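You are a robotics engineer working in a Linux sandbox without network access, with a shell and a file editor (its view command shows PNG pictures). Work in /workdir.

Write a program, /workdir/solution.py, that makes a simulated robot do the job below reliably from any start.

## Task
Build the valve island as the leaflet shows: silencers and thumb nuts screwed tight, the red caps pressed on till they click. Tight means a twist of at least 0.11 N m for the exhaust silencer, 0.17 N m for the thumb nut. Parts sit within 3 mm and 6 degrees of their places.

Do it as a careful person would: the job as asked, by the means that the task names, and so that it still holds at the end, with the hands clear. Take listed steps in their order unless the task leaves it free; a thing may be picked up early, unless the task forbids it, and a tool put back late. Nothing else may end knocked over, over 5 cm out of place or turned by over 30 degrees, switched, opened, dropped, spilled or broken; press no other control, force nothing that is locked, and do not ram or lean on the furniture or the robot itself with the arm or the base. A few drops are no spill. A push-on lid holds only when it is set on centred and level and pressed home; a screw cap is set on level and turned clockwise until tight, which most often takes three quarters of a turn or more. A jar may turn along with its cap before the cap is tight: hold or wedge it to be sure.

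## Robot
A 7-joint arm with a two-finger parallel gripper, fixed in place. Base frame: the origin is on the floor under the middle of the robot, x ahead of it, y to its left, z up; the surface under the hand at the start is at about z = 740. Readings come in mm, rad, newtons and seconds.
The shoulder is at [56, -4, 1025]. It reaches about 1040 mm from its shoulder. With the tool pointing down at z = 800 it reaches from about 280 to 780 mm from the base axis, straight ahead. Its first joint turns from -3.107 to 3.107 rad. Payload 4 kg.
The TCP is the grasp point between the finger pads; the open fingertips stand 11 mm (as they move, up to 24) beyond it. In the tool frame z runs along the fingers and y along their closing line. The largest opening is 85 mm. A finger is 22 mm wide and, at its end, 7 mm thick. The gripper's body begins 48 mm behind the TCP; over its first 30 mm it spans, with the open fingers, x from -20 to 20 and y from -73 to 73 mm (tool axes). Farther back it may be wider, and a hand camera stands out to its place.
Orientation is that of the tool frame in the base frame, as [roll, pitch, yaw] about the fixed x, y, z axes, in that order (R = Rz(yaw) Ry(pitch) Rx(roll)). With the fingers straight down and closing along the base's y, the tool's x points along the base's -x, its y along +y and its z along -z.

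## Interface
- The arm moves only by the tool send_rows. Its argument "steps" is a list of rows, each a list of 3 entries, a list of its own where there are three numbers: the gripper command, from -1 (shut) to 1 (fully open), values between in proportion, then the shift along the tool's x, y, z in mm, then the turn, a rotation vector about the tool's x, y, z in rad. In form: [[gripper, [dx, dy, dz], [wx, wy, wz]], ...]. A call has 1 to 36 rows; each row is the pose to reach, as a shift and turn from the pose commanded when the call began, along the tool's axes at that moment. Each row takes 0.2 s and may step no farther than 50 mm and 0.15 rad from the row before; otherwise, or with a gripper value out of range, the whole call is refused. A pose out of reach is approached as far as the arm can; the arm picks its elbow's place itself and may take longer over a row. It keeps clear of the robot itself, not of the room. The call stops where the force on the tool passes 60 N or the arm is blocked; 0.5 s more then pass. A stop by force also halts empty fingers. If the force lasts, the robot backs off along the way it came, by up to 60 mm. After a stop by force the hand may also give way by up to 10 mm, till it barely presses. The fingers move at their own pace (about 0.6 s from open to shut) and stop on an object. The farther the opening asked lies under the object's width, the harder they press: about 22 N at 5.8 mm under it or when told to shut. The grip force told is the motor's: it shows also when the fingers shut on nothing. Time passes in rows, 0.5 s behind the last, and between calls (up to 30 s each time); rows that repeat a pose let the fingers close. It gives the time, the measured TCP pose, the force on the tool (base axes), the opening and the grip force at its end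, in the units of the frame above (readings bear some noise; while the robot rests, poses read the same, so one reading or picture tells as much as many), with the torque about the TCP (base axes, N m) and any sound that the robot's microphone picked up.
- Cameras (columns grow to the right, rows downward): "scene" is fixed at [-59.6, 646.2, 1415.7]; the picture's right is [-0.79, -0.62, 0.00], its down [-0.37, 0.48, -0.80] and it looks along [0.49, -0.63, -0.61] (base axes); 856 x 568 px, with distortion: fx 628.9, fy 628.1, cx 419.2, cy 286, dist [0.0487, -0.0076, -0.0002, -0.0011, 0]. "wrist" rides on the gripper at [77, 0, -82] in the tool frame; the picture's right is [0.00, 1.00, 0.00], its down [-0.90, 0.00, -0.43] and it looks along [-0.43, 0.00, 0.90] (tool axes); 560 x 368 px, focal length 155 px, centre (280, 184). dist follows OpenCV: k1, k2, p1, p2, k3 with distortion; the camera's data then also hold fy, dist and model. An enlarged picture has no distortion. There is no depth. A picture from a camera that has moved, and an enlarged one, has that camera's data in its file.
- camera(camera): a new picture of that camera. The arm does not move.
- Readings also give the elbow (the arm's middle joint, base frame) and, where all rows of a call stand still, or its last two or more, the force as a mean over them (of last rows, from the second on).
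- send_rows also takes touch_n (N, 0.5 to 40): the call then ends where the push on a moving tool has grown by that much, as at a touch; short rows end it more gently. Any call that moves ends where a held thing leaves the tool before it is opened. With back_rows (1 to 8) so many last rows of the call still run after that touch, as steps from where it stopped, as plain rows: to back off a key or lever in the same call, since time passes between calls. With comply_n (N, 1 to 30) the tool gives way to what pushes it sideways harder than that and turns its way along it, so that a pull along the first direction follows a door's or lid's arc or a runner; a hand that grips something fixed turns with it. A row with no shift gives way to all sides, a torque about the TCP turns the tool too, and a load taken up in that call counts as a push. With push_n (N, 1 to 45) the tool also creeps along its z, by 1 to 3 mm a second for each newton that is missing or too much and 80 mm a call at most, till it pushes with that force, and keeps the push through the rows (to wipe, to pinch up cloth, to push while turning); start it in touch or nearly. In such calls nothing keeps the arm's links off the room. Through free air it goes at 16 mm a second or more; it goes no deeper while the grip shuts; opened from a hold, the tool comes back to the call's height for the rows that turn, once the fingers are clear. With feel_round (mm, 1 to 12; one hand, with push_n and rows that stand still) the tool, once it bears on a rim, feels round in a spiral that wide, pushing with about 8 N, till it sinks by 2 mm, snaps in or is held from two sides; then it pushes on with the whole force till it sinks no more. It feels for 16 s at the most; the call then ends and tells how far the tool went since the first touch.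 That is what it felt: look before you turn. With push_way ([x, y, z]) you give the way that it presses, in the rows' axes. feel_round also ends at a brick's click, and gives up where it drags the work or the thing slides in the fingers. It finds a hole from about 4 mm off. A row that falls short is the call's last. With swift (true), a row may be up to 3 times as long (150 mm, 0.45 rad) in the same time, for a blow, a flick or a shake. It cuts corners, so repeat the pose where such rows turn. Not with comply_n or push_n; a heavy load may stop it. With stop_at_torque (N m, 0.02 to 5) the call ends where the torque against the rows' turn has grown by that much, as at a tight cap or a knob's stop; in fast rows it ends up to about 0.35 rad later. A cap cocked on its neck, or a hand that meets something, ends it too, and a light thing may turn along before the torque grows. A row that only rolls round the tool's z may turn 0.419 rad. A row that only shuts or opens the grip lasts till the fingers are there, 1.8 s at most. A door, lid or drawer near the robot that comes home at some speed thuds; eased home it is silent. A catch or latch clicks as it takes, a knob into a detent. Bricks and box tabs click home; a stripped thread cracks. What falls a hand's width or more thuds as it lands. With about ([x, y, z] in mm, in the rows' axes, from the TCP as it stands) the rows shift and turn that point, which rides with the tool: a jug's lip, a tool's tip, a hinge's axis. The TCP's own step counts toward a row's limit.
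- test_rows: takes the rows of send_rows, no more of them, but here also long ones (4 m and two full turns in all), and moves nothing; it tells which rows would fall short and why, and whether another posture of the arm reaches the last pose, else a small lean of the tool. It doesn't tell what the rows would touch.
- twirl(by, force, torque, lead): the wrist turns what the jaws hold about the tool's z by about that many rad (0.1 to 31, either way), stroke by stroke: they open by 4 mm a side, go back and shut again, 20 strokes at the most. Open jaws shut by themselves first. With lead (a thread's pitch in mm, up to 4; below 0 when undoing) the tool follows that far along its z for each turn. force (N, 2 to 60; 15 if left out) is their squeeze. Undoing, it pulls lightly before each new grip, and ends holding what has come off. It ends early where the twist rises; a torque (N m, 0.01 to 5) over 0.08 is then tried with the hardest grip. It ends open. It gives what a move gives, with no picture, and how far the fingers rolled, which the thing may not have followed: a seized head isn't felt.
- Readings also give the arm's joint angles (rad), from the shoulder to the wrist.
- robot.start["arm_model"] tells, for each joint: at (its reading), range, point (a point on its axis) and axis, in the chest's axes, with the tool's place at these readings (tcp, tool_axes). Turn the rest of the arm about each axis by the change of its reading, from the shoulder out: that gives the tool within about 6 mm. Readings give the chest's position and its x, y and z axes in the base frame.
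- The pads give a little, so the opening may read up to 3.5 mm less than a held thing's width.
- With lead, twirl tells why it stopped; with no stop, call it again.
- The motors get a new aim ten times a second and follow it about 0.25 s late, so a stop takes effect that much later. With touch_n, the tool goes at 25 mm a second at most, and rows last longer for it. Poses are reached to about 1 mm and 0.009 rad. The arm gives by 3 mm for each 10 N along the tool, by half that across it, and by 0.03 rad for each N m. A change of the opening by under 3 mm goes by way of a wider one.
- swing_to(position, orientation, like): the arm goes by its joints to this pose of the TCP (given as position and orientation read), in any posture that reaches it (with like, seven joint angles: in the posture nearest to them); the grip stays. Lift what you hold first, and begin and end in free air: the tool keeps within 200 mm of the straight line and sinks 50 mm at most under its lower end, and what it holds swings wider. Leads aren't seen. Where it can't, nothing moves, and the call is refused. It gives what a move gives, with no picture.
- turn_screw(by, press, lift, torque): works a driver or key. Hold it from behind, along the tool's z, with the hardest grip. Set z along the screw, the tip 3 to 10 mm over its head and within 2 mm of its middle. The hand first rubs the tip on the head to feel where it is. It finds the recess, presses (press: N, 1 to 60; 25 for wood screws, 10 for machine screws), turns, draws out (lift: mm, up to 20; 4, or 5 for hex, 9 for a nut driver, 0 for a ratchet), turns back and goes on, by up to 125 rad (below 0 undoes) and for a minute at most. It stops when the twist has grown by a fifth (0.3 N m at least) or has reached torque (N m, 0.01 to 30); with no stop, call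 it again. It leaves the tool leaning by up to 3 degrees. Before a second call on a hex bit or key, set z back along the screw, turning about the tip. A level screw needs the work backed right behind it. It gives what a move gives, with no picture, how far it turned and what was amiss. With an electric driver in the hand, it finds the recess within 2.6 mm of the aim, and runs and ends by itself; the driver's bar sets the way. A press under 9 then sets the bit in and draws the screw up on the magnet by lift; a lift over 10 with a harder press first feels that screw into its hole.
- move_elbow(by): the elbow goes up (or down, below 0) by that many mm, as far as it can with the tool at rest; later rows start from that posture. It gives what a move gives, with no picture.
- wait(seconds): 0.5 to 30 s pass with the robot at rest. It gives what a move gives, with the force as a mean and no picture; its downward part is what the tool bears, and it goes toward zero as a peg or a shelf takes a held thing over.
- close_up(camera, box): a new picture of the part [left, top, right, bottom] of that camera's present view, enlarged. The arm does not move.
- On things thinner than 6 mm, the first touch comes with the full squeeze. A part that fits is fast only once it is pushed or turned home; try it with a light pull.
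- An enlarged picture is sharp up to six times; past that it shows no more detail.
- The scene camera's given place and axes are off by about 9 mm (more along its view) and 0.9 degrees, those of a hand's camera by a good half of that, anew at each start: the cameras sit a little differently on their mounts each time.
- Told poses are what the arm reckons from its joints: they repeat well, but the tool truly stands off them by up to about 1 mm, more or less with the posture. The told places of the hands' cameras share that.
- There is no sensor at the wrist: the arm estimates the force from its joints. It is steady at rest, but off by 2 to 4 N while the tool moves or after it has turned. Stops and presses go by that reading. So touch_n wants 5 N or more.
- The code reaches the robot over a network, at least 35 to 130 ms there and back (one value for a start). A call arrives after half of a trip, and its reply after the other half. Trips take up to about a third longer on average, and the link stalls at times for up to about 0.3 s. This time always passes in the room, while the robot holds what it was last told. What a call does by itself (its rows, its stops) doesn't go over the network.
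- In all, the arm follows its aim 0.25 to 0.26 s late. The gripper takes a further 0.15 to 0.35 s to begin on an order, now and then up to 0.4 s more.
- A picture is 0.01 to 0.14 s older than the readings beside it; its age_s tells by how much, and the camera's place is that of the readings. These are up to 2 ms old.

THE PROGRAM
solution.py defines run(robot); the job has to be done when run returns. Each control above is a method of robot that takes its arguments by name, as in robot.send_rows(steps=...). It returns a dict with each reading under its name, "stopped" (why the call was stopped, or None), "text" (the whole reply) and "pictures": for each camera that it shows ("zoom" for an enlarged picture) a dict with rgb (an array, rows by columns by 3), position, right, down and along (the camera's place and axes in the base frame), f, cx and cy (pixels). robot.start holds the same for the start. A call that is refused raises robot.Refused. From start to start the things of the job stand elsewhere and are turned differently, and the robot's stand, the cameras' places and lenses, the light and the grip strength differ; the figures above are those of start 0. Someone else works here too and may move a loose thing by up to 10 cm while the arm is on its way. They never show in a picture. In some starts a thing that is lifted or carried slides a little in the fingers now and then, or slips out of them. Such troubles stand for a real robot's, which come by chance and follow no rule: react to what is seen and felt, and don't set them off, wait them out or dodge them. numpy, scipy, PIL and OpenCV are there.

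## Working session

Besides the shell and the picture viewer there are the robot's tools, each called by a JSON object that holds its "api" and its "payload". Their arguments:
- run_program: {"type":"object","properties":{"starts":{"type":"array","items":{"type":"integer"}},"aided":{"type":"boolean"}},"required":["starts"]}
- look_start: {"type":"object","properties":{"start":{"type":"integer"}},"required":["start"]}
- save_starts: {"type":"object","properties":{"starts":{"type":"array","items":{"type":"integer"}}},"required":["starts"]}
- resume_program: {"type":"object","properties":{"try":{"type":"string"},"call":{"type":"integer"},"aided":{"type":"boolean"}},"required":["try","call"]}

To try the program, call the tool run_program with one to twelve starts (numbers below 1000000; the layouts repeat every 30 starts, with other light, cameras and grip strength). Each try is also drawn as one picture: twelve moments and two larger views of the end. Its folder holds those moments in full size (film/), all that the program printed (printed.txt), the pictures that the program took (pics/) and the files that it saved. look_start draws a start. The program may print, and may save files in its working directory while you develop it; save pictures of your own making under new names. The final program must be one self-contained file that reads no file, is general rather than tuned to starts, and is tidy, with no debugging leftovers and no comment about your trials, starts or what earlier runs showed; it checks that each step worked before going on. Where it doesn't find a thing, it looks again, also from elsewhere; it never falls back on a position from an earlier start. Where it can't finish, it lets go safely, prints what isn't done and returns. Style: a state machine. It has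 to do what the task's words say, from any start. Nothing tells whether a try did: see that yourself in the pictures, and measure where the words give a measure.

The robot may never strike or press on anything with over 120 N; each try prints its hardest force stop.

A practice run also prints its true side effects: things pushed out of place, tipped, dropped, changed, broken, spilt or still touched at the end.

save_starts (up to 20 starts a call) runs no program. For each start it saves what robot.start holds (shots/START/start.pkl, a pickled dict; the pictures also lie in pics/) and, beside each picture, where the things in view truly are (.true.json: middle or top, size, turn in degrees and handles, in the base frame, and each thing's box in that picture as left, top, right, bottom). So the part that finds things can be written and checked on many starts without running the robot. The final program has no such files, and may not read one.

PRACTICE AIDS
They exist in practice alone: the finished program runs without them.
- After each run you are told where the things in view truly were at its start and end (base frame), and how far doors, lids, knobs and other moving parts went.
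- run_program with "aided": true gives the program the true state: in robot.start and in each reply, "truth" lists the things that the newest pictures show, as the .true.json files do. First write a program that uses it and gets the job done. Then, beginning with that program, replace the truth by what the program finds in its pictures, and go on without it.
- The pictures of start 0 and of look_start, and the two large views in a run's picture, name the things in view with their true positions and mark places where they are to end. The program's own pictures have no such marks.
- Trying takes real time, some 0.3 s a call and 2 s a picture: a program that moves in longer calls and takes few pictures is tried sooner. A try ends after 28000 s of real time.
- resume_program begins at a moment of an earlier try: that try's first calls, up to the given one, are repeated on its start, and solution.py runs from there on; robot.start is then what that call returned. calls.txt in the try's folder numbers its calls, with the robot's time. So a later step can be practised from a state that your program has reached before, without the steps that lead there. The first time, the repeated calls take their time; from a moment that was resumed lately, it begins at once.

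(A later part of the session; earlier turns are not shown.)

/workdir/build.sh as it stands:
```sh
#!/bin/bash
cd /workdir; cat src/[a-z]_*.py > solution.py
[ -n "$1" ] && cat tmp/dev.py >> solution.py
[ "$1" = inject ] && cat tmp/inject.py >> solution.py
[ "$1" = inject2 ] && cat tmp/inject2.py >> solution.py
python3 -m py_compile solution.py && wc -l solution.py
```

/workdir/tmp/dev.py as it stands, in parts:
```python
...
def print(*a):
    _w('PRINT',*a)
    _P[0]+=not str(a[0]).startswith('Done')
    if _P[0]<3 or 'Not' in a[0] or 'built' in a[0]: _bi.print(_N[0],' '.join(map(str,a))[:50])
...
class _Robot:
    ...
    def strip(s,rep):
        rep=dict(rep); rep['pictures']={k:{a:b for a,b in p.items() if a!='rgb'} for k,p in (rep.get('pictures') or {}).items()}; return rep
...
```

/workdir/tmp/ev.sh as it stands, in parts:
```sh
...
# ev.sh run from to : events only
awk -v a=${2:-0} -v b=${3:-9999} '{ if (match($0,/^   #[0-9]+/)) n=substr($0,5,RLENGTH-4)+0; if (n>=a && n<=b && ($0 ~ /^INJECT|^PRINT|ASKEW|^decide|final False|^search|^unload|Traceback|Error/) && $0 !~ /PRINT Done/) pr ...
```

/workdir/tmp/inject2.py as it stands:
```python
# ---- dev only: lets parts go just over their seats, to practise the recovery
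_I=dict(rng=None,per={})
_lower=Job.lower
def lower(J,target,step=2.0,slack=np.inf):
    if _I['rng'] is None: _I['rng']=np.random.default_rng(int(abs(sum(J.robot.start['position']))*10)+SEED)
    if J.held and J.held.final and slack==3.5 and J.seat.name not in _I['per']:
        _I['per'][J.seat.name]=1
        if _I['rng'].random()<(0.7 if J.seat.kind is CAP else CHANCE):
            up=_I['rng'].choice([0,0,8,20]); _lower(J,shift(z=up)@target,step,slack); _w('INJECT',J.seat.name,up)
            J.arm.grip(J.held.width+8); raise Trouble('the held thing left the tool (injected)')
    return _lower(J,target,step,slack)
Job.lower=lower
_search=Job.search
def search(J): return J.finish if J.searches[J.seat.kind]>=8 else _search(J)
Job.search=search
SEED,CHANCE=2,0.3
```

{"api": "run_program", "payload": {"starts": [161,162,163,164,165,166,167,168,169,182,185,189]}}

```text
start 161: the program ran to its end; ended at 1233 s after 502 calls; force stops 0; side effects: none; picture: runs/030_start161/film.png
truly, at the start (base frame, mm): green air valve middle [324.0, 54.0, 771.0], turned 166.0 degrees; solenoid coil middle [341.0, 305.0, 756.0], turned -138.0 degrees; green air valve middle [510.0, 298.0, 775.0], turned 111.0 degrees; solenoid coil middle [589.0, 113.0, 752.0], turned 49.0 degrees; orange air valve middle [432.0, 291.0, 775.0], turned 93.0 degrees; solenoid coil middle [660.0, 312.0, 752.0], turned 1.0 degrees; orange air valve middle [301.0, 194.0, 771.0], turned -10.0 degrees; solenoid coil middle [387.0, 342.0, 756.0], turned -150.0 degrees; blanking block middle [450.0, -406.0, 754.0], turned -27.0 degrees; clamp bar middle [668.0, -332.0, 760.0], turned -102.0 degrees; coil cap middle [419.0, 517.0, 746.0], turned 115.0 degrees; coil cap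 middle [561.0, 68.0, 746.0], turned -89.0 degrees; coil cap middle [474.0, 520.0, 746.0], turned 13.0 degrees; coil cap middle [553.0, 174.0, 746.0], turned 133.0 degrees; exhaust silencer middle [566.0, -222.0, 761.0], turned -5.0 degrees; thumb nut middle [388.0, -39.0, 749.0], turned 175.0 degrees
truly, at the end (base frame, mm): green air valve middle [465.0, 57.0, 802.0], turned -90.0 degrees; solenoid coil middle [478.0, 22.0, 811.0], turned -123.0 degrees; green air valve middle [465.0, -49.0, 802.0], turned -91.0 degrees; solenoid coil middle [478.0, 56.0, 811.0], turned -11.0 degrees; orange air valve middle [465.0, -83.0, 802.0], turned -90.0 degrees; solenoid coil middle [478.0, -83.0, 811.0], turned 31.0 degrees; orange air valve middle [465.0, 21.0, 802.0], turned -90.0 degrees; solenoid coil middle [477.0, -49.0, 811.0], turned 120.0 degrees; blanking block middle [464.0, -13.0, 785.0], turned -90.0 degrees; clamp bar middle [451.0, -14.0, 803.0], turned -90.0 degrees; coil cap middle [478.0, -83.0, 831.0], turned 9.0 degrees; coil cap middle [478.0, 57.0, 831.0], turned -104.0 degrees; coil cap middle [478.0, -49.0, 831.0], turned -33.0 degrees; coil cap middle [478.0, 21.0, 831.0], turned 133.0 degrees; exhaust silencer middle [472.0, -153.0, 784.0], turned 11.0 degrees; thumb nut middle [451.0, 88.0, 816.0], turned 107.0 degrees
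450 carry: stopped in row 7: the held thing left the t
502 The valve island is built.

start 162: the program ran to its end; ended at 1340 s after 603 calls; force stops 0; side effects: none; picture: runs/030_start162/film.png
truly, at the start (base frame, mm): green air valve middle [304.0, 591.0, 775.0], turned 90.0 degrees; solenoid coil middle [357.0, 506.0, 756.0], turned -59.0 degrees; green air valve middle [135.0, 648.0, 771.0], turned 17.0 degrees; solenoid coil middle [570.0, 446.0, 752.0], turned -4.0 degrees; orange air valve middle [463.0, 276.0, 771.0], turned -1.0 degrees; solenoid coil middle [193.0, 700.0, 752.0], turned 5.0 degrees; orange air valve middle [663.0, 386.0, 771.0], turned -112.0 degrees; solenoid coil middle [500.0, 526.0, 752.0], turned -132.0 degrees; blanking block middle [761.0, 95.0, 754.0], turned -169.0 degrees; clamp bar middle [848.0, 141.0, 760.0], turned -20.0 degrees; coil cap middle [663.0, 492.0, 746.0], turned -176.0 degrees; coil cap middle [328.0, 339.0, 746.0], turned 132.0 degrees; coil cap middle [465.0, 687.0, 746.0], turned 103.0 degrees; coil cap middle [416.0, 211.0, 746.0], turned -97.0 degrees; exhaust silencer middle [742.0, 264.0, 761.0], turned -1.0 degrees; thumb nut middle [503.0, 125.0, 749.0], turned 155.0 degrees
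truly, at the end (base frame, mm): green air valve middle [500.0, 369.0, 802.0], turned -45.0 degrees; solenoid coil middle [585.0, 304.0, 811.0], turned -118.0 degrees; green air valve middle [575.0, 295.0, 802.0], turned -45.0 degrees; solenoid coil middle [510.0, 378.0, 811.0], turned -48.0 degrees; orange air valve middle [526.0, 344.0, 802.0], turned -45.0 degrees; solenoid coil middle [610.0, 279.0, 811.0], turned -114.0 degrees; orange air valve middle [600.0, 270.0, 802.0], turned -45.0 degrees; solenoid coil middle [535.0, 353.0, 811.0], turned 167.0 degrees; blanking block middle [550.0, 319.0, 785.0], turned 135.0 degrees; clamp bar middle [540.0, 310.0, 803.0], turned -45.0 degrees; coil cap middle [584.0, 304.0, 831.0], turned -175.0 degrees; coil cap middle [510.0, 378.0, 831.0], turned 131.0 degrees; coil cap middle [610.0, 279.0, 831.0], turned 13.0 degrees; coil cap middle [535.0, 353.0, 831.0], turned -142.0 degrees; exhaust silencer middle [457.0, 424.0, 784.0], turned 18.0 degrees; thumb nut middle [469.0, 381.0, 816.0], turned 108.0 degrees
267 grip: the clamp bar is not between the fingers
603 The valve island is built.

start 163: the program ran to its end; ended at 1369 s after 590 calls; force stops 0; side effects: none; picture: runs/030_start163/film.png
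truly, at the start (base frame, mm): green air valve middle [363.0, 735.0, 771.0], turned -57.0 degrees; solenoid coil middle [215.0, 397.0, 752.0], turned 47.0 degrees; green air valve middle [137.0, 634.0, 775.0], turned 50.0 degrees; solenoid coil middle [235.0, 322.0, 752.0], turned 172.0 degrees; orange air valve middle [368.0, 513.0, 771.0], turned 67.0 degrees; solenoid coil middle [-74.0, 560.0, 752.0], turned 132.0 degrees; orange air valve middle [-91.0, 662.0, 771.0], turned -161.0 degrees; solenoid coil middle [291.0, 296.0, 752.0], turned -146.0 degrees; blanking block middle [577.0, -64.0, 754.0], turned 52.0 degrees; clamp bar middle [664.0, 135.0, 760.0], turned -69.0 degrees; coil cap middle [298.0, 539.0, 746.0], turned -109.0 degrees; coil cap middle [155.0, 308.0, 746.0], turned -157.0 degrees; coil cap middle [145.0, 723.0, 750.0], turned 52.0 degrees; coil cap middle [-40.0, 512.0, 746.0], turned -105.0 degrees; exhaust silencer middle [658.0, 300.0, 761.0], turned 28.0 degrees; thumb nut middle [283.0, 207.0, 749.0], turned 0.0 degrees
truly, at the end (base frame, mm): green air valve middle [398.0, 330.0, 802.0], turned -45.0 degrees; solenoid coil middle [333.0, 413.0, 811.0], turned -28.0 degrees; green air valve middle [324.0, 404.0, 802.0], turned -45.0 degrees; solenoid coil middle [407.0, 339.0, 811.0], turned 112.0 degrees; orange air valve middle [349.0, 379.0, 802.0], turned -45.0 degrees; solenoid coil middle [432.0, 314.0, 811.0], turned 148.0 degrees; orange air valve middle [423.0, 305.0, 802.0], turned -45.0 degrees; solenoid coil middle [358.0, 389.0, 811.0], turned -86.0 degrees; blanking block middle [373.0, 355.0, 785.0], turned 135.0 degrees; clamp bar middle [363.0, 345.0, 803.0], turned 135.0 degrees; coil cap middle [333.0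, 413.0, 831.0], turned -124.0 degrees; coil cap middle [358.0, 388.0, 831.0], turned -127.0 degrees; coil cap middle [407.0, 339.0, 831.0], turned 23.0 degrees; coil cap middle [432.0, 314.0, 831.0], turned 131.0 degrees; exhaust silencer middle [478.0, 261.0, 784.0], turned 28.0 degrees; thumb nut middle [292.0, 416.0, 816.0], turned -82.0 degrees
105 carry: stopped in row 7: the held thing left the t
590 The valve island is built.

start 164: the program ran to its end; ended at 1246 s after 504 calls; force stops 0; side effects: none; picture: runs/030_start164/film.png
truly, at the start (base frame, mm): green air valve middle [40.0, 625.0, 771.0], turned 82.0 degrees; solenoid coil middle [362.0, 458.0, 752.0], turned 137.0 degrees; green air valve middle [293.0, 548.0, 775.0], turned 164.0 degrees; solenoid coil middle [137.0, 462.0, 756.0], turned 86.0 degrees; orange air valve middle [461.0, 442.0, 771.0], turned 31.0 degrees; solenoid coil middle [82.0, 508.0, 756.0], turned -65.0 degrees; orange air valve middle [320.0, 176.0, 771.0], turned -170.0 degrees; solenoid coil middle [337.0, 290.0, 752.0], turned -116.0 degrees; blanking block middle [621.0, 251.0, 754.0], turned -144.0 degrees; clamp bar middle [792.0, 143.0, 760.0], turned -78.0 degrees; coil cap middle [290.0, 281.0, 746.0], turned -43.0 degrees; coil cap middle [117.0, 661.0, 746.0], turned -15.0 degrees; coil cap middle [175.0, 438.0, 750.0], turned 30.0 degrees; coil cap middle [407.0, 473.0, 746.0], turned -143.0 degrees; exhaust silencer middle [226.0, 302.0, 761.0], turned -157.0 degrees; thumb nut middle [542.0, 280.0, 749.0], turned -26.0 degrees
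truly, at the end (base frame, mm): green air valve middle [469.0, 260.0, 802.0], turned -45.0 degrees; solenoid coil middle [429.0, 318.0, 811.0], turned 62.0 degrees; green air valve middle [395.0, 333.0, 802.0], turned -45.0 degrees; solenoid coil middle [478.0, 269.0, 811.0], turned 12.0 degrees; orange air valve middle [420.0, 309.0, 802.0], turned -45.0 degrees; solenoid coil middle [503.0, 244.0, 811.0], turned 85.0 degrees; orange air valve middle [494.0, 235.0, 802.0], turned -45.0 degrees; solenoid coil middle [404.0, 342.0, 811.0], turned 169.0 degrees; blanking block middle [444.0, 284.0, 785.0], turned 135.0 degrees; clamp bar middle [434.0, 273.0, 803.0], turned -45.0 degrees; coil cap middle [404.0, 343.0, 831.0], turned -43.0 degrees; coil cap middle [503.0, 244.0, 831.0], turned -120.0 degrees; coil cap middle [478.0, 269.0, 831.0], turned 1.0 degrees; coil cap middle [429.0, 318.0, 831.0], turned 143.0 degrees; exhaust silencer middle [351.0, 389.0, 784.0], turned -157.0 degrees; thumb nut middle [363.0, 346.0, 816.0], turned -119.0 degrees
1 locate: the manifold is not in sight
192 grip: the clamp bar is not between the fingers
504 The valve island is built.

start 165: the program ran to its end; ended at 1406 s after 595 calls; force stops 0; side effects: none; picture: runs/030_start165/film.png
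truly, at the start (base frame, mm): green air valve middle [233.0, 693.0, 775.0], turned -114.0 degrees; solenoid coil middle [236.0, 619.0, 756.0], turned 93.0 degrees; green air valve middle [330.0, 399.0, 771.0], turned 66.0 degrees; solenoid coil middle [439.0, 564.0, 752.0], turned -13.0 degrees; orange air valve middle [101.0, 738.0, 771.0], turned -122.0 degrees; solenoid coil middle [173.0, 620.0, 756.0], turned -80.0 degrees; orange air valve middle [239.0, 395.0, 771.0], turned 127.0 degrees; solenoid coil middle [270.0, 732.0, 756.0], turned 152.0 degrees; blanking block middle [617.0, 67.0, 754.0], turned -27.0 degrees; clamp bar middle [700.0, 294.0, 760.0], turned -38.0 degrees; coil cap middle [133.0, 636.0, 750.0], turned 32.0 degrees; coil cap middle [67.0, 703.0, 746.0], turned 146.0 degrees; coil cap middle [169.0, 479.0, 746.0], turned 163.0 degrees; coil cap middle [11.0, 589.0, 746.0], turned 10.0 degrees; exhaust silencer middle [723.0, 90.0, 761.0], turned -152.0 degrees; thumb nut middle [509.0, 522.0, 749.0], turned 92.0 degrees
truly, at the end (base frame, mm): green air valve middle [469.0, 401.0, 802.0], turned -45.0 degrees; solenoid coil middle [404.0, 485.0, 811.0], turned 18.0 degrees; green air valve middle [395.0, 475.0, 802.0], turned -45.0 degrees; solenoid coil middle [503.0, 386.0, 811.0], turned -5.0 degrees; orange air valve middle [494.0, 377.0, 802.0], turned -45.0 degrees; solenoid coil middle [429.0, 460.0, 811.0], turned -140.0 degrees; orange air valve middle [419.0, 451.0, 802.0], turned -45.0 degrees; solenoid coil middle [479.0, 411.0, 811.0], turned 76.0 degrees; blanking block middle [444.0, 426.0, 785.0], turned 135.0 degrees; clamp bar middle [434.0, 417.0, 803.0], turned 135.0 degrees; coil cap middle [429.0, 460.0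, 831.0], turned 47.0 degrees; coil cap middle [503.0, 386.0, 831.0], turned 41.0 degrees; coil cap middle [404.0, 485.0, 831.0], turned 178.0 degrees; coil cap middle [478.0, 411.0, 831.0], turned -35.0 degrees; exhaust silencer middle [549.0, 333.0, 784.0], turned -131.0 degrees; thumb nut middle [363.0, 488.0, 816.0], turned 2.0 degrees
344 carry: the part does not show in the fingers
366 check: the coil on valve 1 is not in its place
595 The valve island is built.

start 166: the program ran to its end; ended at 1342 s after 592 calls; force stops 0; side effects: none; picture: runs/030_start166/film.png
truly, at the start (base frame, mm): green air valve middle [77.0, 711.0, 771.0], turned -90.0 degrees; solenoid coil middle [238.0, 717.0, 756.0], turned 43.0 degrees; green air valve middle [279.0, 554.0, 775.0], turned 41.0 degrees; solenoid coil middle [372.0, 619.0, 756.0], turned 107.0 degrees; orange air valve middle [527.0, 539.0, 771.0], turned -41.0 degrees; solenoid coil middle [225.0, 479.0, 756.0], turned 128.0 degrees; orange air valve middle [510.0, 594.0, 771.0], turned -11.0 degrees; solenoid coil middle [107.0, 501.0, 752.0], turned 2.0 degrees; blanking block middle [723.0, 28.0, 754.0], turned 128.0 degrees; clamp bar middle [717.0, 185.0, 760.0], turned -57.0 degrees; coil cap middle [313.0, 344.0, 746.0], turned 14.0 degrees; coil cap middle [333.0, 273.0, 746.0], turned 164.0 degrees; coil cap middle [222.0, 578.0, 750.0], turned -67.0 degrees; coil cap middle [581.0, 447.0, 746.0], turned -120.0 degrees; exhaust silencer middle [681.0, 359.0, 761.0], turned 89.0 degrees; thumb nut middle [499.0, 106.0, 749.0], turned 69.0 degrees
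truly, at the end (base frame, mm): green air valve middle [505.0, 366.0, 802.0], turned -45.0 degrees; solenoid coil middle [539.0, 351.0, 811.0], turned 74.0 degrees; green air valve middle [430.0, 439.0, 802.0], turned -45.0 degrees; solenoid coil middle [440.0, 448.0, 811.0], turned -43.0 degrees; orange air valve middle [455.0, 415.0, 802.0], turned -45.0 degrees; solenoid coil middle [465.0, 424.0, 811.0], turned 83.0 degrees; orange air valve middle [530.0, 341.0, 802.0], turned -45.0 degrees; solenoid coil middle [514.0, 375.0, 811.0], turned -87.0 degrees; blanking block middle [480.0, 390.0, 785.0], turned 135.0 degrees; clamp bar middle [470.0, 380.0, 803.0], turned -45.0 degrees; coil cap middle [464.0, 424.0, 831.0], turned 59.0 degrees; coil cap middle [514.0, 375.0, 831.0], turned 164.0 degrees; coil cap middle [539.0, 350.0, 831.0], turned -37.0 degrees; coil cap middle [439.0, 448.0, 831.0], turned -120.0 degrees; exhaust silencer middle [386.0, 495.0, 784.0], turned 125.0 degrees; thumb nut middle [542.0, 309.0, 816.0], turned 127.0 degrees
592 The valve island is built.

start 167: the program ran to its end; ended at 1524 s after 689 calls; force stops 0; side effects: none; picture: runs/030_start167/film.png
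truly, at the start (base frame, mm): green air valve middle [75.0, 614.0, 775.0], turned -117.0 degrees; solenoid coil middle [400.0, 819.0, 752.0], turned -153.0 degrees; green air valve middle [176.0, 645.0, 775.0], turned -124.0 degrees; solenoid coil middle [203.0, 594.0, 756.0], turned 155.0 degrees; orange air valve middle [389.0, 371.0, 771.0], turned 1.0 degrees; solenoid coil middle [311.0, 646.0, 756.0], turned -118.0 degrees; orange air valve middle [438.0, 570.0, 771.0], turned 129.0 degrees; solenoid coil middle [564.0, 433.0, 752.0], turned -107.0 degrees; blanking block middle [346.0, 297.0, 754.0], turned 169.0 degrees; clamp bar middle [672.0, 227.0, 760.0], turned -72.0 degrees; coil cap middle [58.0, 795.0, 746.0], turned 170.0 degrees; coil cap middle [498.0, 782.0, 746.0], turned -46.0 degrees; coil cap middle [470.0, 504.0, 746.0], turned 24.0 degrees; coil cap middle [279.0, 318.0, 746.0], turned -79.0 degrees; exhaust silencer middle [771.0, 348.0, 761.0], turned -95.0 degrees; thumb nut middle [611.0, 526.0, 749.0], turned -141.0 degrees
truly, at the end (base frame, mm): green air valve middle [469.0, 401.0, 802.0], turned -45.0 degrees; solenoid coil middle [503.0, 386.0, 811.0], turned 162.0 degrees; green air valve middle [394.0, 476.0, 802.0], turned -45.0 degrees; solenoid coil middle [479.0, 410.0, 811.0], turned -10.0 degrees; orange air valve middle [419.0, 450.0, 802.0], turned -45.0 degrees; solenoid coil middle [429.0, 460.0, 811.0], turned -149.0 degrees; orange air valve middle [494.0, 376.0, 802.0], turned -45.0 degrees; solenoid coil middle [404.0, 485.0, 811.0], turned -159.0 degrees; blanking block middle [444.0, 426.0, 785.0], turned -45.0 degrees; clamp bar middle [435.0, 416.0, 803.0], turned -45.0 degrees; coil cap middle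 [503.0, 385.0, 831.0], turned 64.0 degrees; coil cap middle [478.0, 410.0, 831.0], turned 29.0 degrees; coil cap middle [404.0, 485.0, 831.0], turned 68.0 degrees; coil cap middle [429.0, 460.0, 831.0], turned -33.0 degrees; exhaust silencer middle [549.0, 332.0, 784.0], turned -124.0 degrees; thumb nut middle [363.0, 487.0, 816.0], turned 160.0 degrees
47 carry: the part does not show in the fingers
164 carry: stopped in row 8: the held thing left the t
689 The valve island is built.

start 168: the program ran to its end; ended at 1446 s after 621 calls; force stops 0; side effects: none; picture: runs/030_start168/film.png
truly, at the start (base frame, mm): green air valve middle [284.0, 581.0, 775.0], turned -80.0 degrees; solenoid coil middle [375.0, 551.0, 756.0], turned 3.0 degrees; green air valve middle [290.0, 419.0, 775.0], turned -136.0 degrees; solenoid coil middle [479.0, 671.0, 752.0], turned -124.0 degrees; orange air valve middle [145.0, 438.0, 775.0], turned -31.0 degrees; solenoid coil middle [356.0, 220.0, 752.0], turned 77.0 degrees; orange air valve middle [425.0, 50.0, 771.0], turned 99.0 degrees; solenoid coil middle [320.0, 139.0, 752.0], turned 23.0 degrees; blanking block middle [478.0, 97.0, 754.0], turned 82.0 degrees; clamp bar middle [768.0, 86.0, 760.0], turned -48.0 degrees; coil cap middle [31.0, 459.0, 746.0], turned -54.0 degrees; coil cap middle [558.0, 366.0, 746.0], turned 99.0 degrees; coil cap middle [197.0, 592.0, 750.0], turned 112.0 degrees; coil cap middle [297.0, 290.0, 746.0], turned -111.0 degrees; exhaust silencer middle [525.0, -11.0, 761.0], turned -53.0 degrees; thumb nut middle [657.0, -101.0, 749.0], turned -8.0 degrees
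truly, at the end (base frame, mm): green air valve middle [504.0, 224.0, 802.0], turned -45.0 degrees; solenoid coil middle [513.0, 234.0, 811.0], turned -147.0 degrees; green air valve middle [430.0, 298.0, 802.0], turned -45.0 degrees; solenoid coil middle [538.0, 209.0, 811.0], turned -167.0 degrees; orange air valve middle [529.0, 200.0, 802.0], turned -45.0 degrees; solenoid coil middle [439.0, 308.0, 811.0], turned 47.0 degrees; orange air valve middle [455.0, 274.0, 802.0], turned -45.0 degrees; solenoid coil middle [464.0, 283.0, 811.0], turned -23.0 degrees; blanking block middle [479.0, 249.0, 785.0], turned -45.0 degrees; clamp bar middle [470.0, 239.0, 803.0], turned -45.0 degrees; coil cap middle [538.0, 209.0, 831.0], turned -159.0 degrees; coil cap middle [439.0, 308.0, 831.0], turned 114.0 degrees; coil cap middle [513.0, 234.0, 831.0], turned 67.0 degrees; coil cap middle [464.0, 283.0, 831.0], turned -171.0 degrees; exhaust silencer middle [584.0, 156.0, 784.0], turned -34.0 degrees; thumb nut middle [541.0, 167.0, 816.0], turned 74.0 degrees
289 carry: stopped in row 14: the held thing left the 
312 check: the thumb nut on stud 2 is not in its place
621 The valve island is built.

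start 169: the program ran to its end; ended at 1555 s after 690 calls; force stops 0; side effects: none; picture: runs/030_start169/film.png
truly, at the start (base frame, mm): green air valve middle [287.0, 182.0, 771.0], turned 101.0 degrees; solenoid coil middle [536.0, 187.0, 756.0], turned 22.0 degrees; green air valve middle [507.0, 426.0, 771.0], turned -25.0 degrees; solenoid coil middle [270.0, 320.0, 752.0], turned -86.0 degrees; orange air valve middle [444.0, 191.0, 775.0], turned -78.0 degrees; solenoid coil middle [561.0, 315.0, 756.0], turned 24.0 degrees; orange air valve middle [303.0, 14.0, 771.0], turned 82.0 degrees; solenoid coil middle [357.0, 238.0, 756.0], turned -117.0 degrees; blanking block middle [310.0, -189.0, 754.0], turned -91.0 degrees; clamp bar middle [594.0, -417.0, 760.0], turned -94.0 degrees; coil cap middle [555.0, 402.0, 746.0], turned -70.0 degrees; coil cap middle [646.0, 276.0, 746.0], turned -129.0 degrees; coil cap middle [593.0, 244.0, 750.0], turned 80.0 degrees; coil cap middle [368.0, 140.0, 750.0], turned -53.0 degrees; exhaust silencer middle [316.0, -147.0, 761.0], turned -115.0 degrees; thumb nut middle [534.0, -262.0, 749.0], turned 159.0 degrees
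truly, at the end (base frame, mm): green air valve middle [465.0, -148.0, 802.0], turned -90.0 degrees; solenoid coil middle [477.0, -43.0, 811.0], turned -127.0 degrees; green air valve middle [464.0, -43.0, 802.0], turned -90.0 degrees; solenoid coil middle [478.0, -183.0, 811.0], turned 49.0 degrees; orange air valve middle [465.0, -183.0, 802.0], turned -91.0 degrees; solenoid coil middle [479.0, -148.0, 811.0], turned -141.0 degrees; orange air valve middle [465.0, -78.0, 802.0], turned -90.0 degrees; solenoid coil middle [478.0, -78.0, 811.0], turned 63.0 degrees; blanking block middle [465.0, -113.0, 785.0], turned 90.0 degrees; clamp bar middle [450.0, -113.0, 803.0], turned 90.0 degrees; coil cap middle [478.0, -183.0, 831.0], turned -175.0 degrees; coil cap middle [478.0, -148.0, 831.0], turned 81.0 degrees; coil cap middle [478.0, -78.0, 831.0], turned 20.0 degrees; coil cap middle [477.0, -43.0, 831.0], turned -127.0 degrees; exhaust silencer middle [473.0, -253.0, 784.0], turned -19.0 degrees; thumb nut middle [451.0, -12.0, 816.0], turned -34.0 degrees
42 carry: stopped in row 8: the held thing left the t
690 The valve island is built.

start 182: the program ran to its end; ended at 1351 s after 579 calls; force stops 0; side effects: none; picture: runs/030_start182/film.png
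truly, at the start (base frame, mm): green air valve middle [236.0, 248.0, 771.0], turned -90.0 degrees; solenoid coil middle [456.0, 511.0, 752.0], turned 72.0 degrees; green air valve middle [235.0, 386.0, 771.0], turned 21.0 degrees; solenoid coil middle [105.0, 375.0, 752.0], turned 158.0 degrees; orange air valve middle [122.0, 563.0, 775.0], turned 137.0 degrees; solenoid coil middle [543.0, 405.0, 752.0], turned -27.0 degrees; orange air valve middle [-30.0, 604.0, 750.0], turned -24.0 degrees; solenoid coil middle [161.0, 650.0, 756.0], turned 47.0 degrees; blanking block middle [524.0, -50.0, 754.0], turned -92.0 degrees; clamp bar middle [633.0, 84.0, 760.0], turned -39.0 degrees; coil cap middle [188.0, 810.0, 746.0], turned -173.0 degrees; coil cap middle [136.0, 617.0, 750.0], turned 130.0 degrees; coil cap middle [160.0, 701.0, 750.0], turned -144.0 degrees; coil cap middle [384.0, 471.0, 746.0], turned 28.0 degrees; exhaust silencer middle [450.0, 156.0, 761.0], turned -31.0 degrees; thumb nut middle [360.0, 234.0, 749.0], turned -141.0 degrees
truly, at the end (base frame, mm): green air valve middle [433.0, 295.0, 802.0], turned -45.0 degrees; solenoid coil middle [368.0, 378.0, 811.0], turned 26.0 degrees; green air valve middle [359.0, 368.0, 802.0], turned -44.0 degrees; solenoid coil middle [443.0, 304.0, 811.0], turned 72.0 degrees; orange air valve middle [383.0, 344.0, 802.0], turned -45.0 degrees; solenoid coil middle [393.0, 354.0, 811.0], turned 32.0 degrees; orange air valve middle [458.0, 270.0, 802.0], turned -45.0 degrees; solenoid coil middle [468.0, 279.0, 811.0], turned 77.0 degrees; blanking block middle [408.0, 320.0, 785.0], turned 135.0 degrees; clamp bar middle [398.0, 310.0, 803.0], turned -45.0 degrees; coil cap middle [467.0, 279.0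, 831.0], turned 96.0 degrees; coil cap middle [393.0, 353.0, 831.0], turned 144.0 degrees; coil cap middle [443.0, 304.0, 831.0], turned -175.0 degrees; coil cap middle [368.0, 378.0, 831.0], turned 12.0 degrees; exhaust silencer middle [513.0, 226.0, 784.0], turned 73.0 degrees; thumb nut middle [327.0, 380.0, 816.0], turned 161.0 degrees
73 carry: stopped in row 8: the held thing left the t
237 carry: stopped in row 8: the held thing left the t
579 The valve island is built.

start 185: the program ran to its end; ended at 1187 s after 508 calls; force stops 0; side effects: none; picture: runs/030_start185/film.png
truly, at the start (base frame, mm): green air valve middle [608.0, 1.0, 771.0], turned -108.0 degrees; solenoid coil middle [587.0, -54.0, 752.0], turned -118.0 degrees; green air valve middle [555.0, 137.0, 775.0], turned -10.0 degrees; solenoid coil middle [640.0, 165.0, 752.0], turned 75.0 degrees; orange air valve middle [361.0, -178.0, 771.0], turned -147.0 degrees; solenoid coil middle [436.0, 133.0, 756.0], turned -9.0 degrees; orange air valve middle [287.0, 254.0, 771.0], turned 35.0 degrees; solenoid coil middle [650.0, 60.0, 752.0], turned 42.0 degrees; blanking block middle [473.0, -345.0, 754.0], turned 148.0 degrees; clamp bar middle [571.0, -426.0, 760.0], turned -81.0 degrees; coil cap middle [653.0, 210.0, 746.0], turned 99.0 degrees; coil cap middle [295.0, -30.0, 746.0], turned -5.0 degrees; coil cap middle [497.0, 382.0, 746.0], turned 163.0 degrees; coil cap middle [520.0, 287.0, 750.0], turned -93.0 degrees; exhaust silencer middle [566.0, -138.0, 761.0], turned 41.0 degrees; thumb nut middle [327.0, -356.0, 749.0], turned -145.0 degrees
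truly, at the end (base frame, mm): green air valve middle [465.0, -44.0, 802.0], turned -90.0 degrees; solenoid coil middle [478.0, -44.0, 811.0], turned -162.0 degrees; green air valve middle [465.0, -149.0, 802.0], turned -90.0 degrees; solenoid coil middle [478.0, -184.0, 811.0], turned -30.0 degrees; orange air valve middle [465.0, -79.0, 802.0], turned -90.0 degrees; solenoid coil middle [478.0, -79.0, 811.0], turned -173.0 degrees; orange air valve middle [465.0, -184.0, 802.0], turned -90.0 degrees; solenoid coil middle [478.0, -149.0, 811.0], turned -2.0 degrees; blanking block middle [465.0, -113.0, 785.0], turned 90.0 degrees; clamp bar middle [450.0, -113.0, 803.0], turned -90.0 degrees; coil cap middle [478.0, -79.0, 831.0], turned 24.0 degrees; coil cap middle [478.0, -44.0, 831.0], turned -20.0 degrees; coil cap middle [478.0, -184.0, 831.0], turned 58.0 degrees; coil cap middle [478.0, -149.0, 831.0], turned -123.0 degrees; exhaust silencer middle [474.0, -253.0, 784.0], turned 29.0 degrees; thumb nut middle [450.0, -12.0, 816.0], turned -172.0 degrees
508 The valve island is built.

start 189: the program ran to its end; ended at 1215 s after 522 calls; force stops 0; side effects: none; picture: runs/030_start189/film.png
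truly, at the start (base frame, mm): green air valve middle [610.0, 39.0, 771.0], turned -60.0 degrees; solenoid coil middle [570.0, 231.0, 756.0], turned 120.0 degrees; green air valve middle [395.0, 45.0, 771.0], turned -5.0 degrees; solenoid coil middle [598.0, 415.0, 756.0], turned -44.0 degrees; orange air valve middle [376.0, 511.0, 771.0], turned 69.0 degrees; solenoid coil middle [340.0, 56.0, 752.0], turned -109.0 degrees; orange air valve middle [679.0, 52.0, 771.0], turned 131.0 degrees; solenoid coil middle [402.0, -106.0, 752.0], turned 150.0 degrees; blanking block middle [328.0, -160.0, 754.0], turned -2.0 degrees; clamp bar middle [702.0, -285.0, 760.0], turned -94.0 degrees; coil cap middle [700.0, 320.0, 746.0], turned 20.0 degrees; coil cap middle [413.0, 99.0, 746.0], turned 95.0 degrees; coil cap middle [600.0, 494.0, 746.0], turned 175.0 degrees; coil cap middle [407.0, 326.0, 750.0], turned -176.0 degrees; exhaust silencer middle [587.0, -213.0, 761.0], turned -30.0 degrees; thumb nut middle [499.0, -449.0, 749.0], turned 138.0 degrees
truly, at the end (base frame, mm): green air valve middle [515.0, 57.0, 802.0], turned -90.0 degrees; solenoid coil middle [528.0, 57.0, 811.0], turned 45.0 degrees; green air valve middle [515.0, -48.0, 802.0], turned -90.0 degrees; solenoid coil middle [529.0, -83.0, 811.0], turned -30.0 degrees; orange air valve middle [515.0, -83.0, 802.0], turned -90.0 degrees; solenoid coil middle [528.0, -48.0, 811.0], turned -169.0 degrees; orange air valve middle [515.0, 22.0, 802.0], turned -90.0 degrees; solenoid coil middle [528.0, 22.0, 811.0], turned -135.0 degrees; blanking block middle [515.0, -13.0, 785.0], turned -90.0 degrees; clamp bar middle [501.0, -13.0, 803.0], turned -90.0 degrees; coil cap middle [528.0, -48.0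, 831.0], turned -10.0 degrees; coil cap middle [528.0, 57.0, 831.0], turned 80.0 degrees; coil cap middle [528.0, -83.0, 831.0], turned 55.0 degrees; coil cap middle [528.0, 22.0, 831.0], turned -151.0 degrees; exhaust silencer middle [522.0, 127.0, 784.0], turned 3.0 degrees; thumb nut middle [501.0, -114.0, 816.0], turned 168.0 degrees
522 The valve island is built.
```

```bash
cd /workdir; for d in runs/030_start*; do echo "$d: $(grep '^PRINT' $d/trace.txt | grep -v 'Done\|built' | cut -c7-50 | tr '\n' '|') feel $(grep -c feel_round $d/trace.txt) unload $(grep -c '^unload' $d/trace.txt) setdown $(grep -c '^set_down' $d/trace.txt) search $(grep -c '^search' $d/trace.txt) island $(grep -c ISLAND $d/trace.txt)"; done; for n in 167 169; do echo == $n; grep -E '^(PRINT|set_down|unload|search|decide)|GRASP' runs/030_start$n/trace.txt | grep -v 'Done' | cut -c1-110 | awk '/^decide/{d=$0;next} /GRASP final True/{next} /GRASP/{print d; print; next} {print}' | sed 's/cpu [0-9]* //' | head -60; done
```

```text
runs/030_start161: carry: stopped in row 7: the held thing left| feel 0 unload 0 setdown 0 search 1 island 0
runs/030_start162: grip: the clamp bar is not between the finge| feel 0 unload 1 setdown 7 search 1 island 0
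runs/030_start163: carry: stopped in row 7: the held thing left| feel 4 unload 1 setdown 3 search 1 island 1
runs/030_start164: locate: the manifold is not in sight|grip: the clamp bar is not between the finge| feel 0 unload 0 setdown 1 search 1 island 0
runs/030_start165: carry: the part does not show in the fingers|check: the coil on valve 1 is not in its pla| feel 1 unload 1 setdown 5 search 2 island 1
runs/030_start166:  feel 2 unload 0 setdown 6 search 0 island 1
runs/030_start167: carry: the part does not show in the fingers|carry: stopped in row 8: the held thing left|carry: stopped in row 7: the held thing left| feel 1 unload 1 setdown 10 search 2 island 0
runs/030_start168: carry: stopped in row 14: the held thing lef|check: the thumb nut on stud 2 is not in its| feel 2 unload 0 setdown 3 search 1 island 1
runs/030_start169: carry: stopped in row 8: the held thing left| feel 3 unload 3 setdown 9 search 2 island 0
runs/030_start182: carry: stopped in row 8: the held thing left|carry: stopped in row 8: the held thing left| feel 6 unload 0 setdown 3 search 2 island 0
runs/030_start185:  feel 1 unload 0 setdown 1 search 0 island 0
runs/030_start189:  feel 0 unload 0 setdown 2 search 0 island 0
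== 167
PRINT carry: the part does not show in the fingers
decide [silencer in port 2] silencer 0.75 [286.0, 175.0, -31.0]
  GRASP final False open 33 tilt 0 goal [-20.0, -90.0, -31.0] up 1.0 
set_down [silencer in port 2] 
decide [silencer in port 2] silencer 0.76 [286.0, 175.0, -31.0]
  GRASP final False open 35 tilt 15 goal [100.0, -125.0, -31.0] up 1.0 
set_down [silencer in port 2] 
PRINT carry: stopped in row 8: the held thing left the tool; the commanded pose is now the measured one
search [green valve in pocket 4] 
decide [green valve in pocket 4] green valve(L) 0.85 [-402.0, -126.0, -17.0]
  GRASP final False open 65 tilt 0 goal [-111.0, -149.0, -21.0] up 0.0 
set_down [green valve in pocket 4] 
unload [green valve in pocket 4] 
set_down [green valve in pocket 4] 
decide [green valve in pocket 4] green valve(L) 0.87 [-107.0, -148.0, -21.0]
  GRASP final False open 65 tilt 35 goal [-140.0, -125.0, -31.0] up 1.0 
set_down [green valve in pocket 4] 
PRINT carry: stopped in row 7: the held thing left the tool; the commanded pose is now the measured one
search [orange valve in pocket 5] 
decide [thumb nut on stud 1] thumb nut 0.87 [48.0, 188.0, -31.0]
  GRASP final False open 38 tilt 7 goal [10.0, 90.0, -31.0] up 1.0 
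set_down [thumb nut on stud 1] 
decide [coil on valve 5] coil 0.83 [-308.0, 248.0, -31.0]
  GRASP final False open 36 tilt 35 goal [-110.0, -125.0, -31.0] up 1.0 
set_down [coil on valve 5] 
decide [red cap on valve 1] red cap 0.88 [-12.0, 159.0, -31.0]
  GRASP final False open 30 tilt 7 goal [-20.0, 90.0, -31.0] up 1.0 
set_down [red cap on valve 1] 
decide [red cap on valve 4] red cap 0.82 [-212.0, 291.0, -31.0]
  GRASP final False open 30 tilt 35 goal [-80.0, 90.0, -31.0] up 1.0 
set_down [red cap on valve 4] 
decide [red cap on valve 5] red cap 0.84 [-534.0, -9.0, -31.0]
  GRASP final False open 30 tilt 15 goal [-140.0, -125.0, -31.0] up 1.0 
set_down [red cap on valve 5] 
PRINT The valve island is built.
== 169
PRINT carry: stopped in row 8: the held thing left the tool; the commanded pose is now the measured one
search [silencer in port 1] 
decide [silencer in port 1] silencer 0.75 [316.0, 229.0, -31.0]
  GRASP final False open 35 tilt 15 goal [70.0, 125.0, -31.0] up 1.0 
set_down [silencer in port 1] 
decide [silencer in port 2] silencer(L) 0.88 [17.0, -174.0, -16.0]
  GRASP final False open 35 tilt 7 goal [29.0, -133.0, -16.0] up -0.2 
set_down [silencer in port 2] 
decide [silencer in port 2] silencer(L) 0.87 [26.0, -141.0, -16.0]
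  GRASP final False open 35 tilt 45 goal [10.0, 125.0, -31.0] up 1.0 
set_down [silencer in port 2] 
search [green valve in pocket 4] 
decide [orange valve in pocket 2] orange valve 0.85 [-128.0, -161.0, -31.0]
  GRASP final False open 33 tilt 7 goal [-80.0, -90.0, -31.0] up 1.0 
set_down [orange valve in pocket 2] 
decide [orange valve in pocket 2] orange valve 0.82 [-80.0, -89.0, -31.0]
  GRASP final False open 33 tilt 0 goal [-50.0, -90.0, -31.0] up 1.0 
set_down [orange valve in pocket 2] 
unload [orange valve in pocket 2] 
set_down [orange valve in pocket 2] 
unload [thumb nut on stud 1] 
set_down [thumb nut on stud 1] 
decide [thumb nut on stud 2] thumb nut 0.80 [457.0, 88.0, -31.0]
  GRASP final False open 38 tilt 7 goal [160.0, 125.0, -31.0] up 1.0 
set_down [thumb nut on stud 2] 
unload [thumb nut on stud 2] 
set_down [thumb nut on stud 2] 
PRINT The valve island is built.
```

```bash
cd /workdir && python3 - <<'E'
import glob,re
tot=0
for d in sorted(glob.glob('runs/02[89]_*')+glob.glob('runs/030_*')):
    prev=None; dec=None
    for l in open(d+'/trace.txt'):
        if l.startswith('decide'): dec=l
        elif l.startswith('PRINT'): prev=None
        elif 'GRASP' in l:
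            fin='final True' in l
            if not fin: tot+=1
            if prev and not fin and 'up 1.0' in prev[1] and '(L)' not in dec:
                print(d[5:],re.sub(r'cpu \d+','',prev[0].strip())[7:],'|',prev[1].strip()[18:],'=>',l.strip()[18:])
            prev=None if fin else (dec,l)
print(tot)
E
```

```text
030_start167 [silencer in port 2]  silencer 0.75 [286.0, 175.0, -31.0] | open 33 tilt 0 goal [-20.0, -90.0, -31.0] up 1.0 => open 35 tilt 15 goal [100.0, -125.0, -31.0] up 1.0
030_start169 [orange valve in pocket 2]  orange valve 0.85 [-128.0, -161.0, -31.0] | open 33 tilt 7 goal [-80.0, -90.0, -31.0] up 1.0 => open 33 tilt 0 goal [-50.0, -90.0, -31.0] up 1.0
134
```

```bash
cd /workdir && grep -n "feel_round" -B7 -A3 runs/030_start182/trace.txt | grep -E "feel_round|HEIGHT|GAUGE|SEAT |^[0-9]+.insert" | cut -c1-200 | head -40
```

```text
214-  GAUGE green valve [0.37, 0.04, -0.44] 0.013 mark 0.89
215-  SEAT green valve [-0.2, -0.38] 1.00
216-insert [green valve in pocket 1] cpu 65 
220-  HEIGHT green valve 3.3 off [0.55, 0.41]
221:   #145 t421 send_ 8 {'push_n': 8, 'feel_round': 2} [-70.4, -1.2, 30.0] gap 52.1 F [2.4, -0.6, 6.1] j3 0.29 j7 -1.40 stopped: stopped in row 8: it sank and bears again, or is held from two sides; 
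222-  HEIGHT green valve 0.5 off [1.12, -0.78]
350-  GAUGE orange valve [0.67, 0.16, -0.87] 0.013 mark 0.85
351-  SEAT orange valve [-0.31, 0.77] 1.00
352-insert [orange valve in pocket 5] cpu 73 
356-  HEIGHT orange valve 3.3 off [0.6, -0.11]
357:   #222 t554 send_ 8 {'push_n': 8, 'feel_round': 2} [70.5, 0.6, 30.6] gap 52.1 F [0.6, -4.2, 5.6] j3 0.05 j7 -1.33 the tool went since the first touch: [0.0, -0.1, -0.1]
358-  HEIGHT orange valve 0.6 off [1.3, -0.39]
667-  GAUGE coil [-0.13, -0.02, 0.19] 0.000 mark 0.90
668-  SEAT coil [-0.28, -0.9] 0.88
669-insert [coil on valve 1] cpu 89 
673-  HEIGHT coil 32.6 off [-0.17, -0.27]
674:   #420 t1144 send_ 8 {'push_n': 8, 'feel_round': 2} [-70.2, 11.1, 63.9] gap 22.8 F [-0.7, -1.7, 3.0] j3 0.07 j7 -0.84 stopped: stopped in row 8: it sank and bears again, or is held from two sides
675-  HEIGHT coil -0.3 off [-0.09, -1.07]
801-  GAUGE red cap [-0.5, -0.03, 0.56] 0.009 mark 0.78
802-  SEAT red cap [-0.09, -0.99] 0.92
803-insert [red cap on valve 1] cpu 97 
807-  HEIGHT red cap 7.4 off [-0.54, -0.6]
808:   #490 t1241 send_ 8 {'push_n': 8, 'feel_round': 2} [-70.0, 10.9, 83.2] gap 16.7 F [-1.3, -2.7, 2.5] j3 -0.01 j7 -0.11 stopped: stopped in row 8: it sank and bears again, or is held from two side
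809-  HEIGHT red cap 0.2 off [0.08, -1.37]
840-  GAUGE red cap [-0.55, -0.04, 0.72] 0.003 mark 0.96
841-  SEAT red cap [-0.88, -0.91] 0.88
842-insert [red cap on valve 2] cpu 97 
846-  HEIGHT red cap 8.1 off [-0.04, 0.77]
847:   #510 t1266 send_ 8 {'push_n': 8, 'feel_round': 2} [-35.6, 12.2, 82.9] gap 16.7 F [-0.4, -1.8, 4.4] j3 -0.29 j7 0.81 stopped: stopped in row 8: it sank and bears again, or is held from two sides
848-  HEIGHT red cap -0.3 off [1.13, -0.38]
879-  GAUGE red cap [-0.63, -0.01, 0.74] 0.008 mark 0.78
880-  SEAT red cap [-0.21, 0.33] 0.90
881-insert [red cap on valve 4] cpu 98 
885-  HEIGHT red cap 8.3 off [0.29, 0.45]
886:   #530 t1294 send_ 8 {'push_n': 8, 'feel_round': 2} [34.9, 12.3, 85.6] gap 16.7 F [-0.3, 1.5, 6.6] j3 -0.09 j7 0.06 stopped: stopped in row 8: it sank and bears again, or is held from two sides; 
887-  HEIGHT red cap -0.3 off [-0.07, -1.55]
```

```bash
cd /workdir && ./build.sh && awk 'length>100{print FILENAME": "FNR}' solution.py; python3 -m pyflakes solution.py 2>&1 | head; grep -n -i -E "open\(|pickle|truth|debug|trial|imwrite|imread|\bTODO\b|earlier run|start [0-9]" solution.py; grep -n "print(" solution.py; python3 - <<'E'
import ast,re,collections
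src=open('solution.py').read(); t=ast.parse(src)
words=collections.Counter(re.findall(r'\w+',src))
for n in ast.walk(t):
    if isinstance(n,(ast.FunctionDef,ast.ClassDef)) and words[n.name]<2: print('unused',n.name)
    if isinstance(n,ast.Name) and isinstance(n.ctx,ast.Store) and words[n.id]<2: print('unused var',n.id,n.lineno)
    if isinstance(n,ast.alias) and words[(n.asname or n.name).split('.')[-1]]<2: print('unused import',n.name)
E
md5sum solution.py; cp solution.py tmp/final_031.py
```

```text
2230 solution.py
python3.13: No module named pyflakes
1694:                print(f"{state.__name__}: {trouble}")
1700:            print("Not done:", ", ".join(dict.fromkeys(seat.name for _, seat in self.agenda)))
1702:            print("The valve island is built.")
ac39618ffd57a90044ec1b8cdd9cb373  solution.py
```

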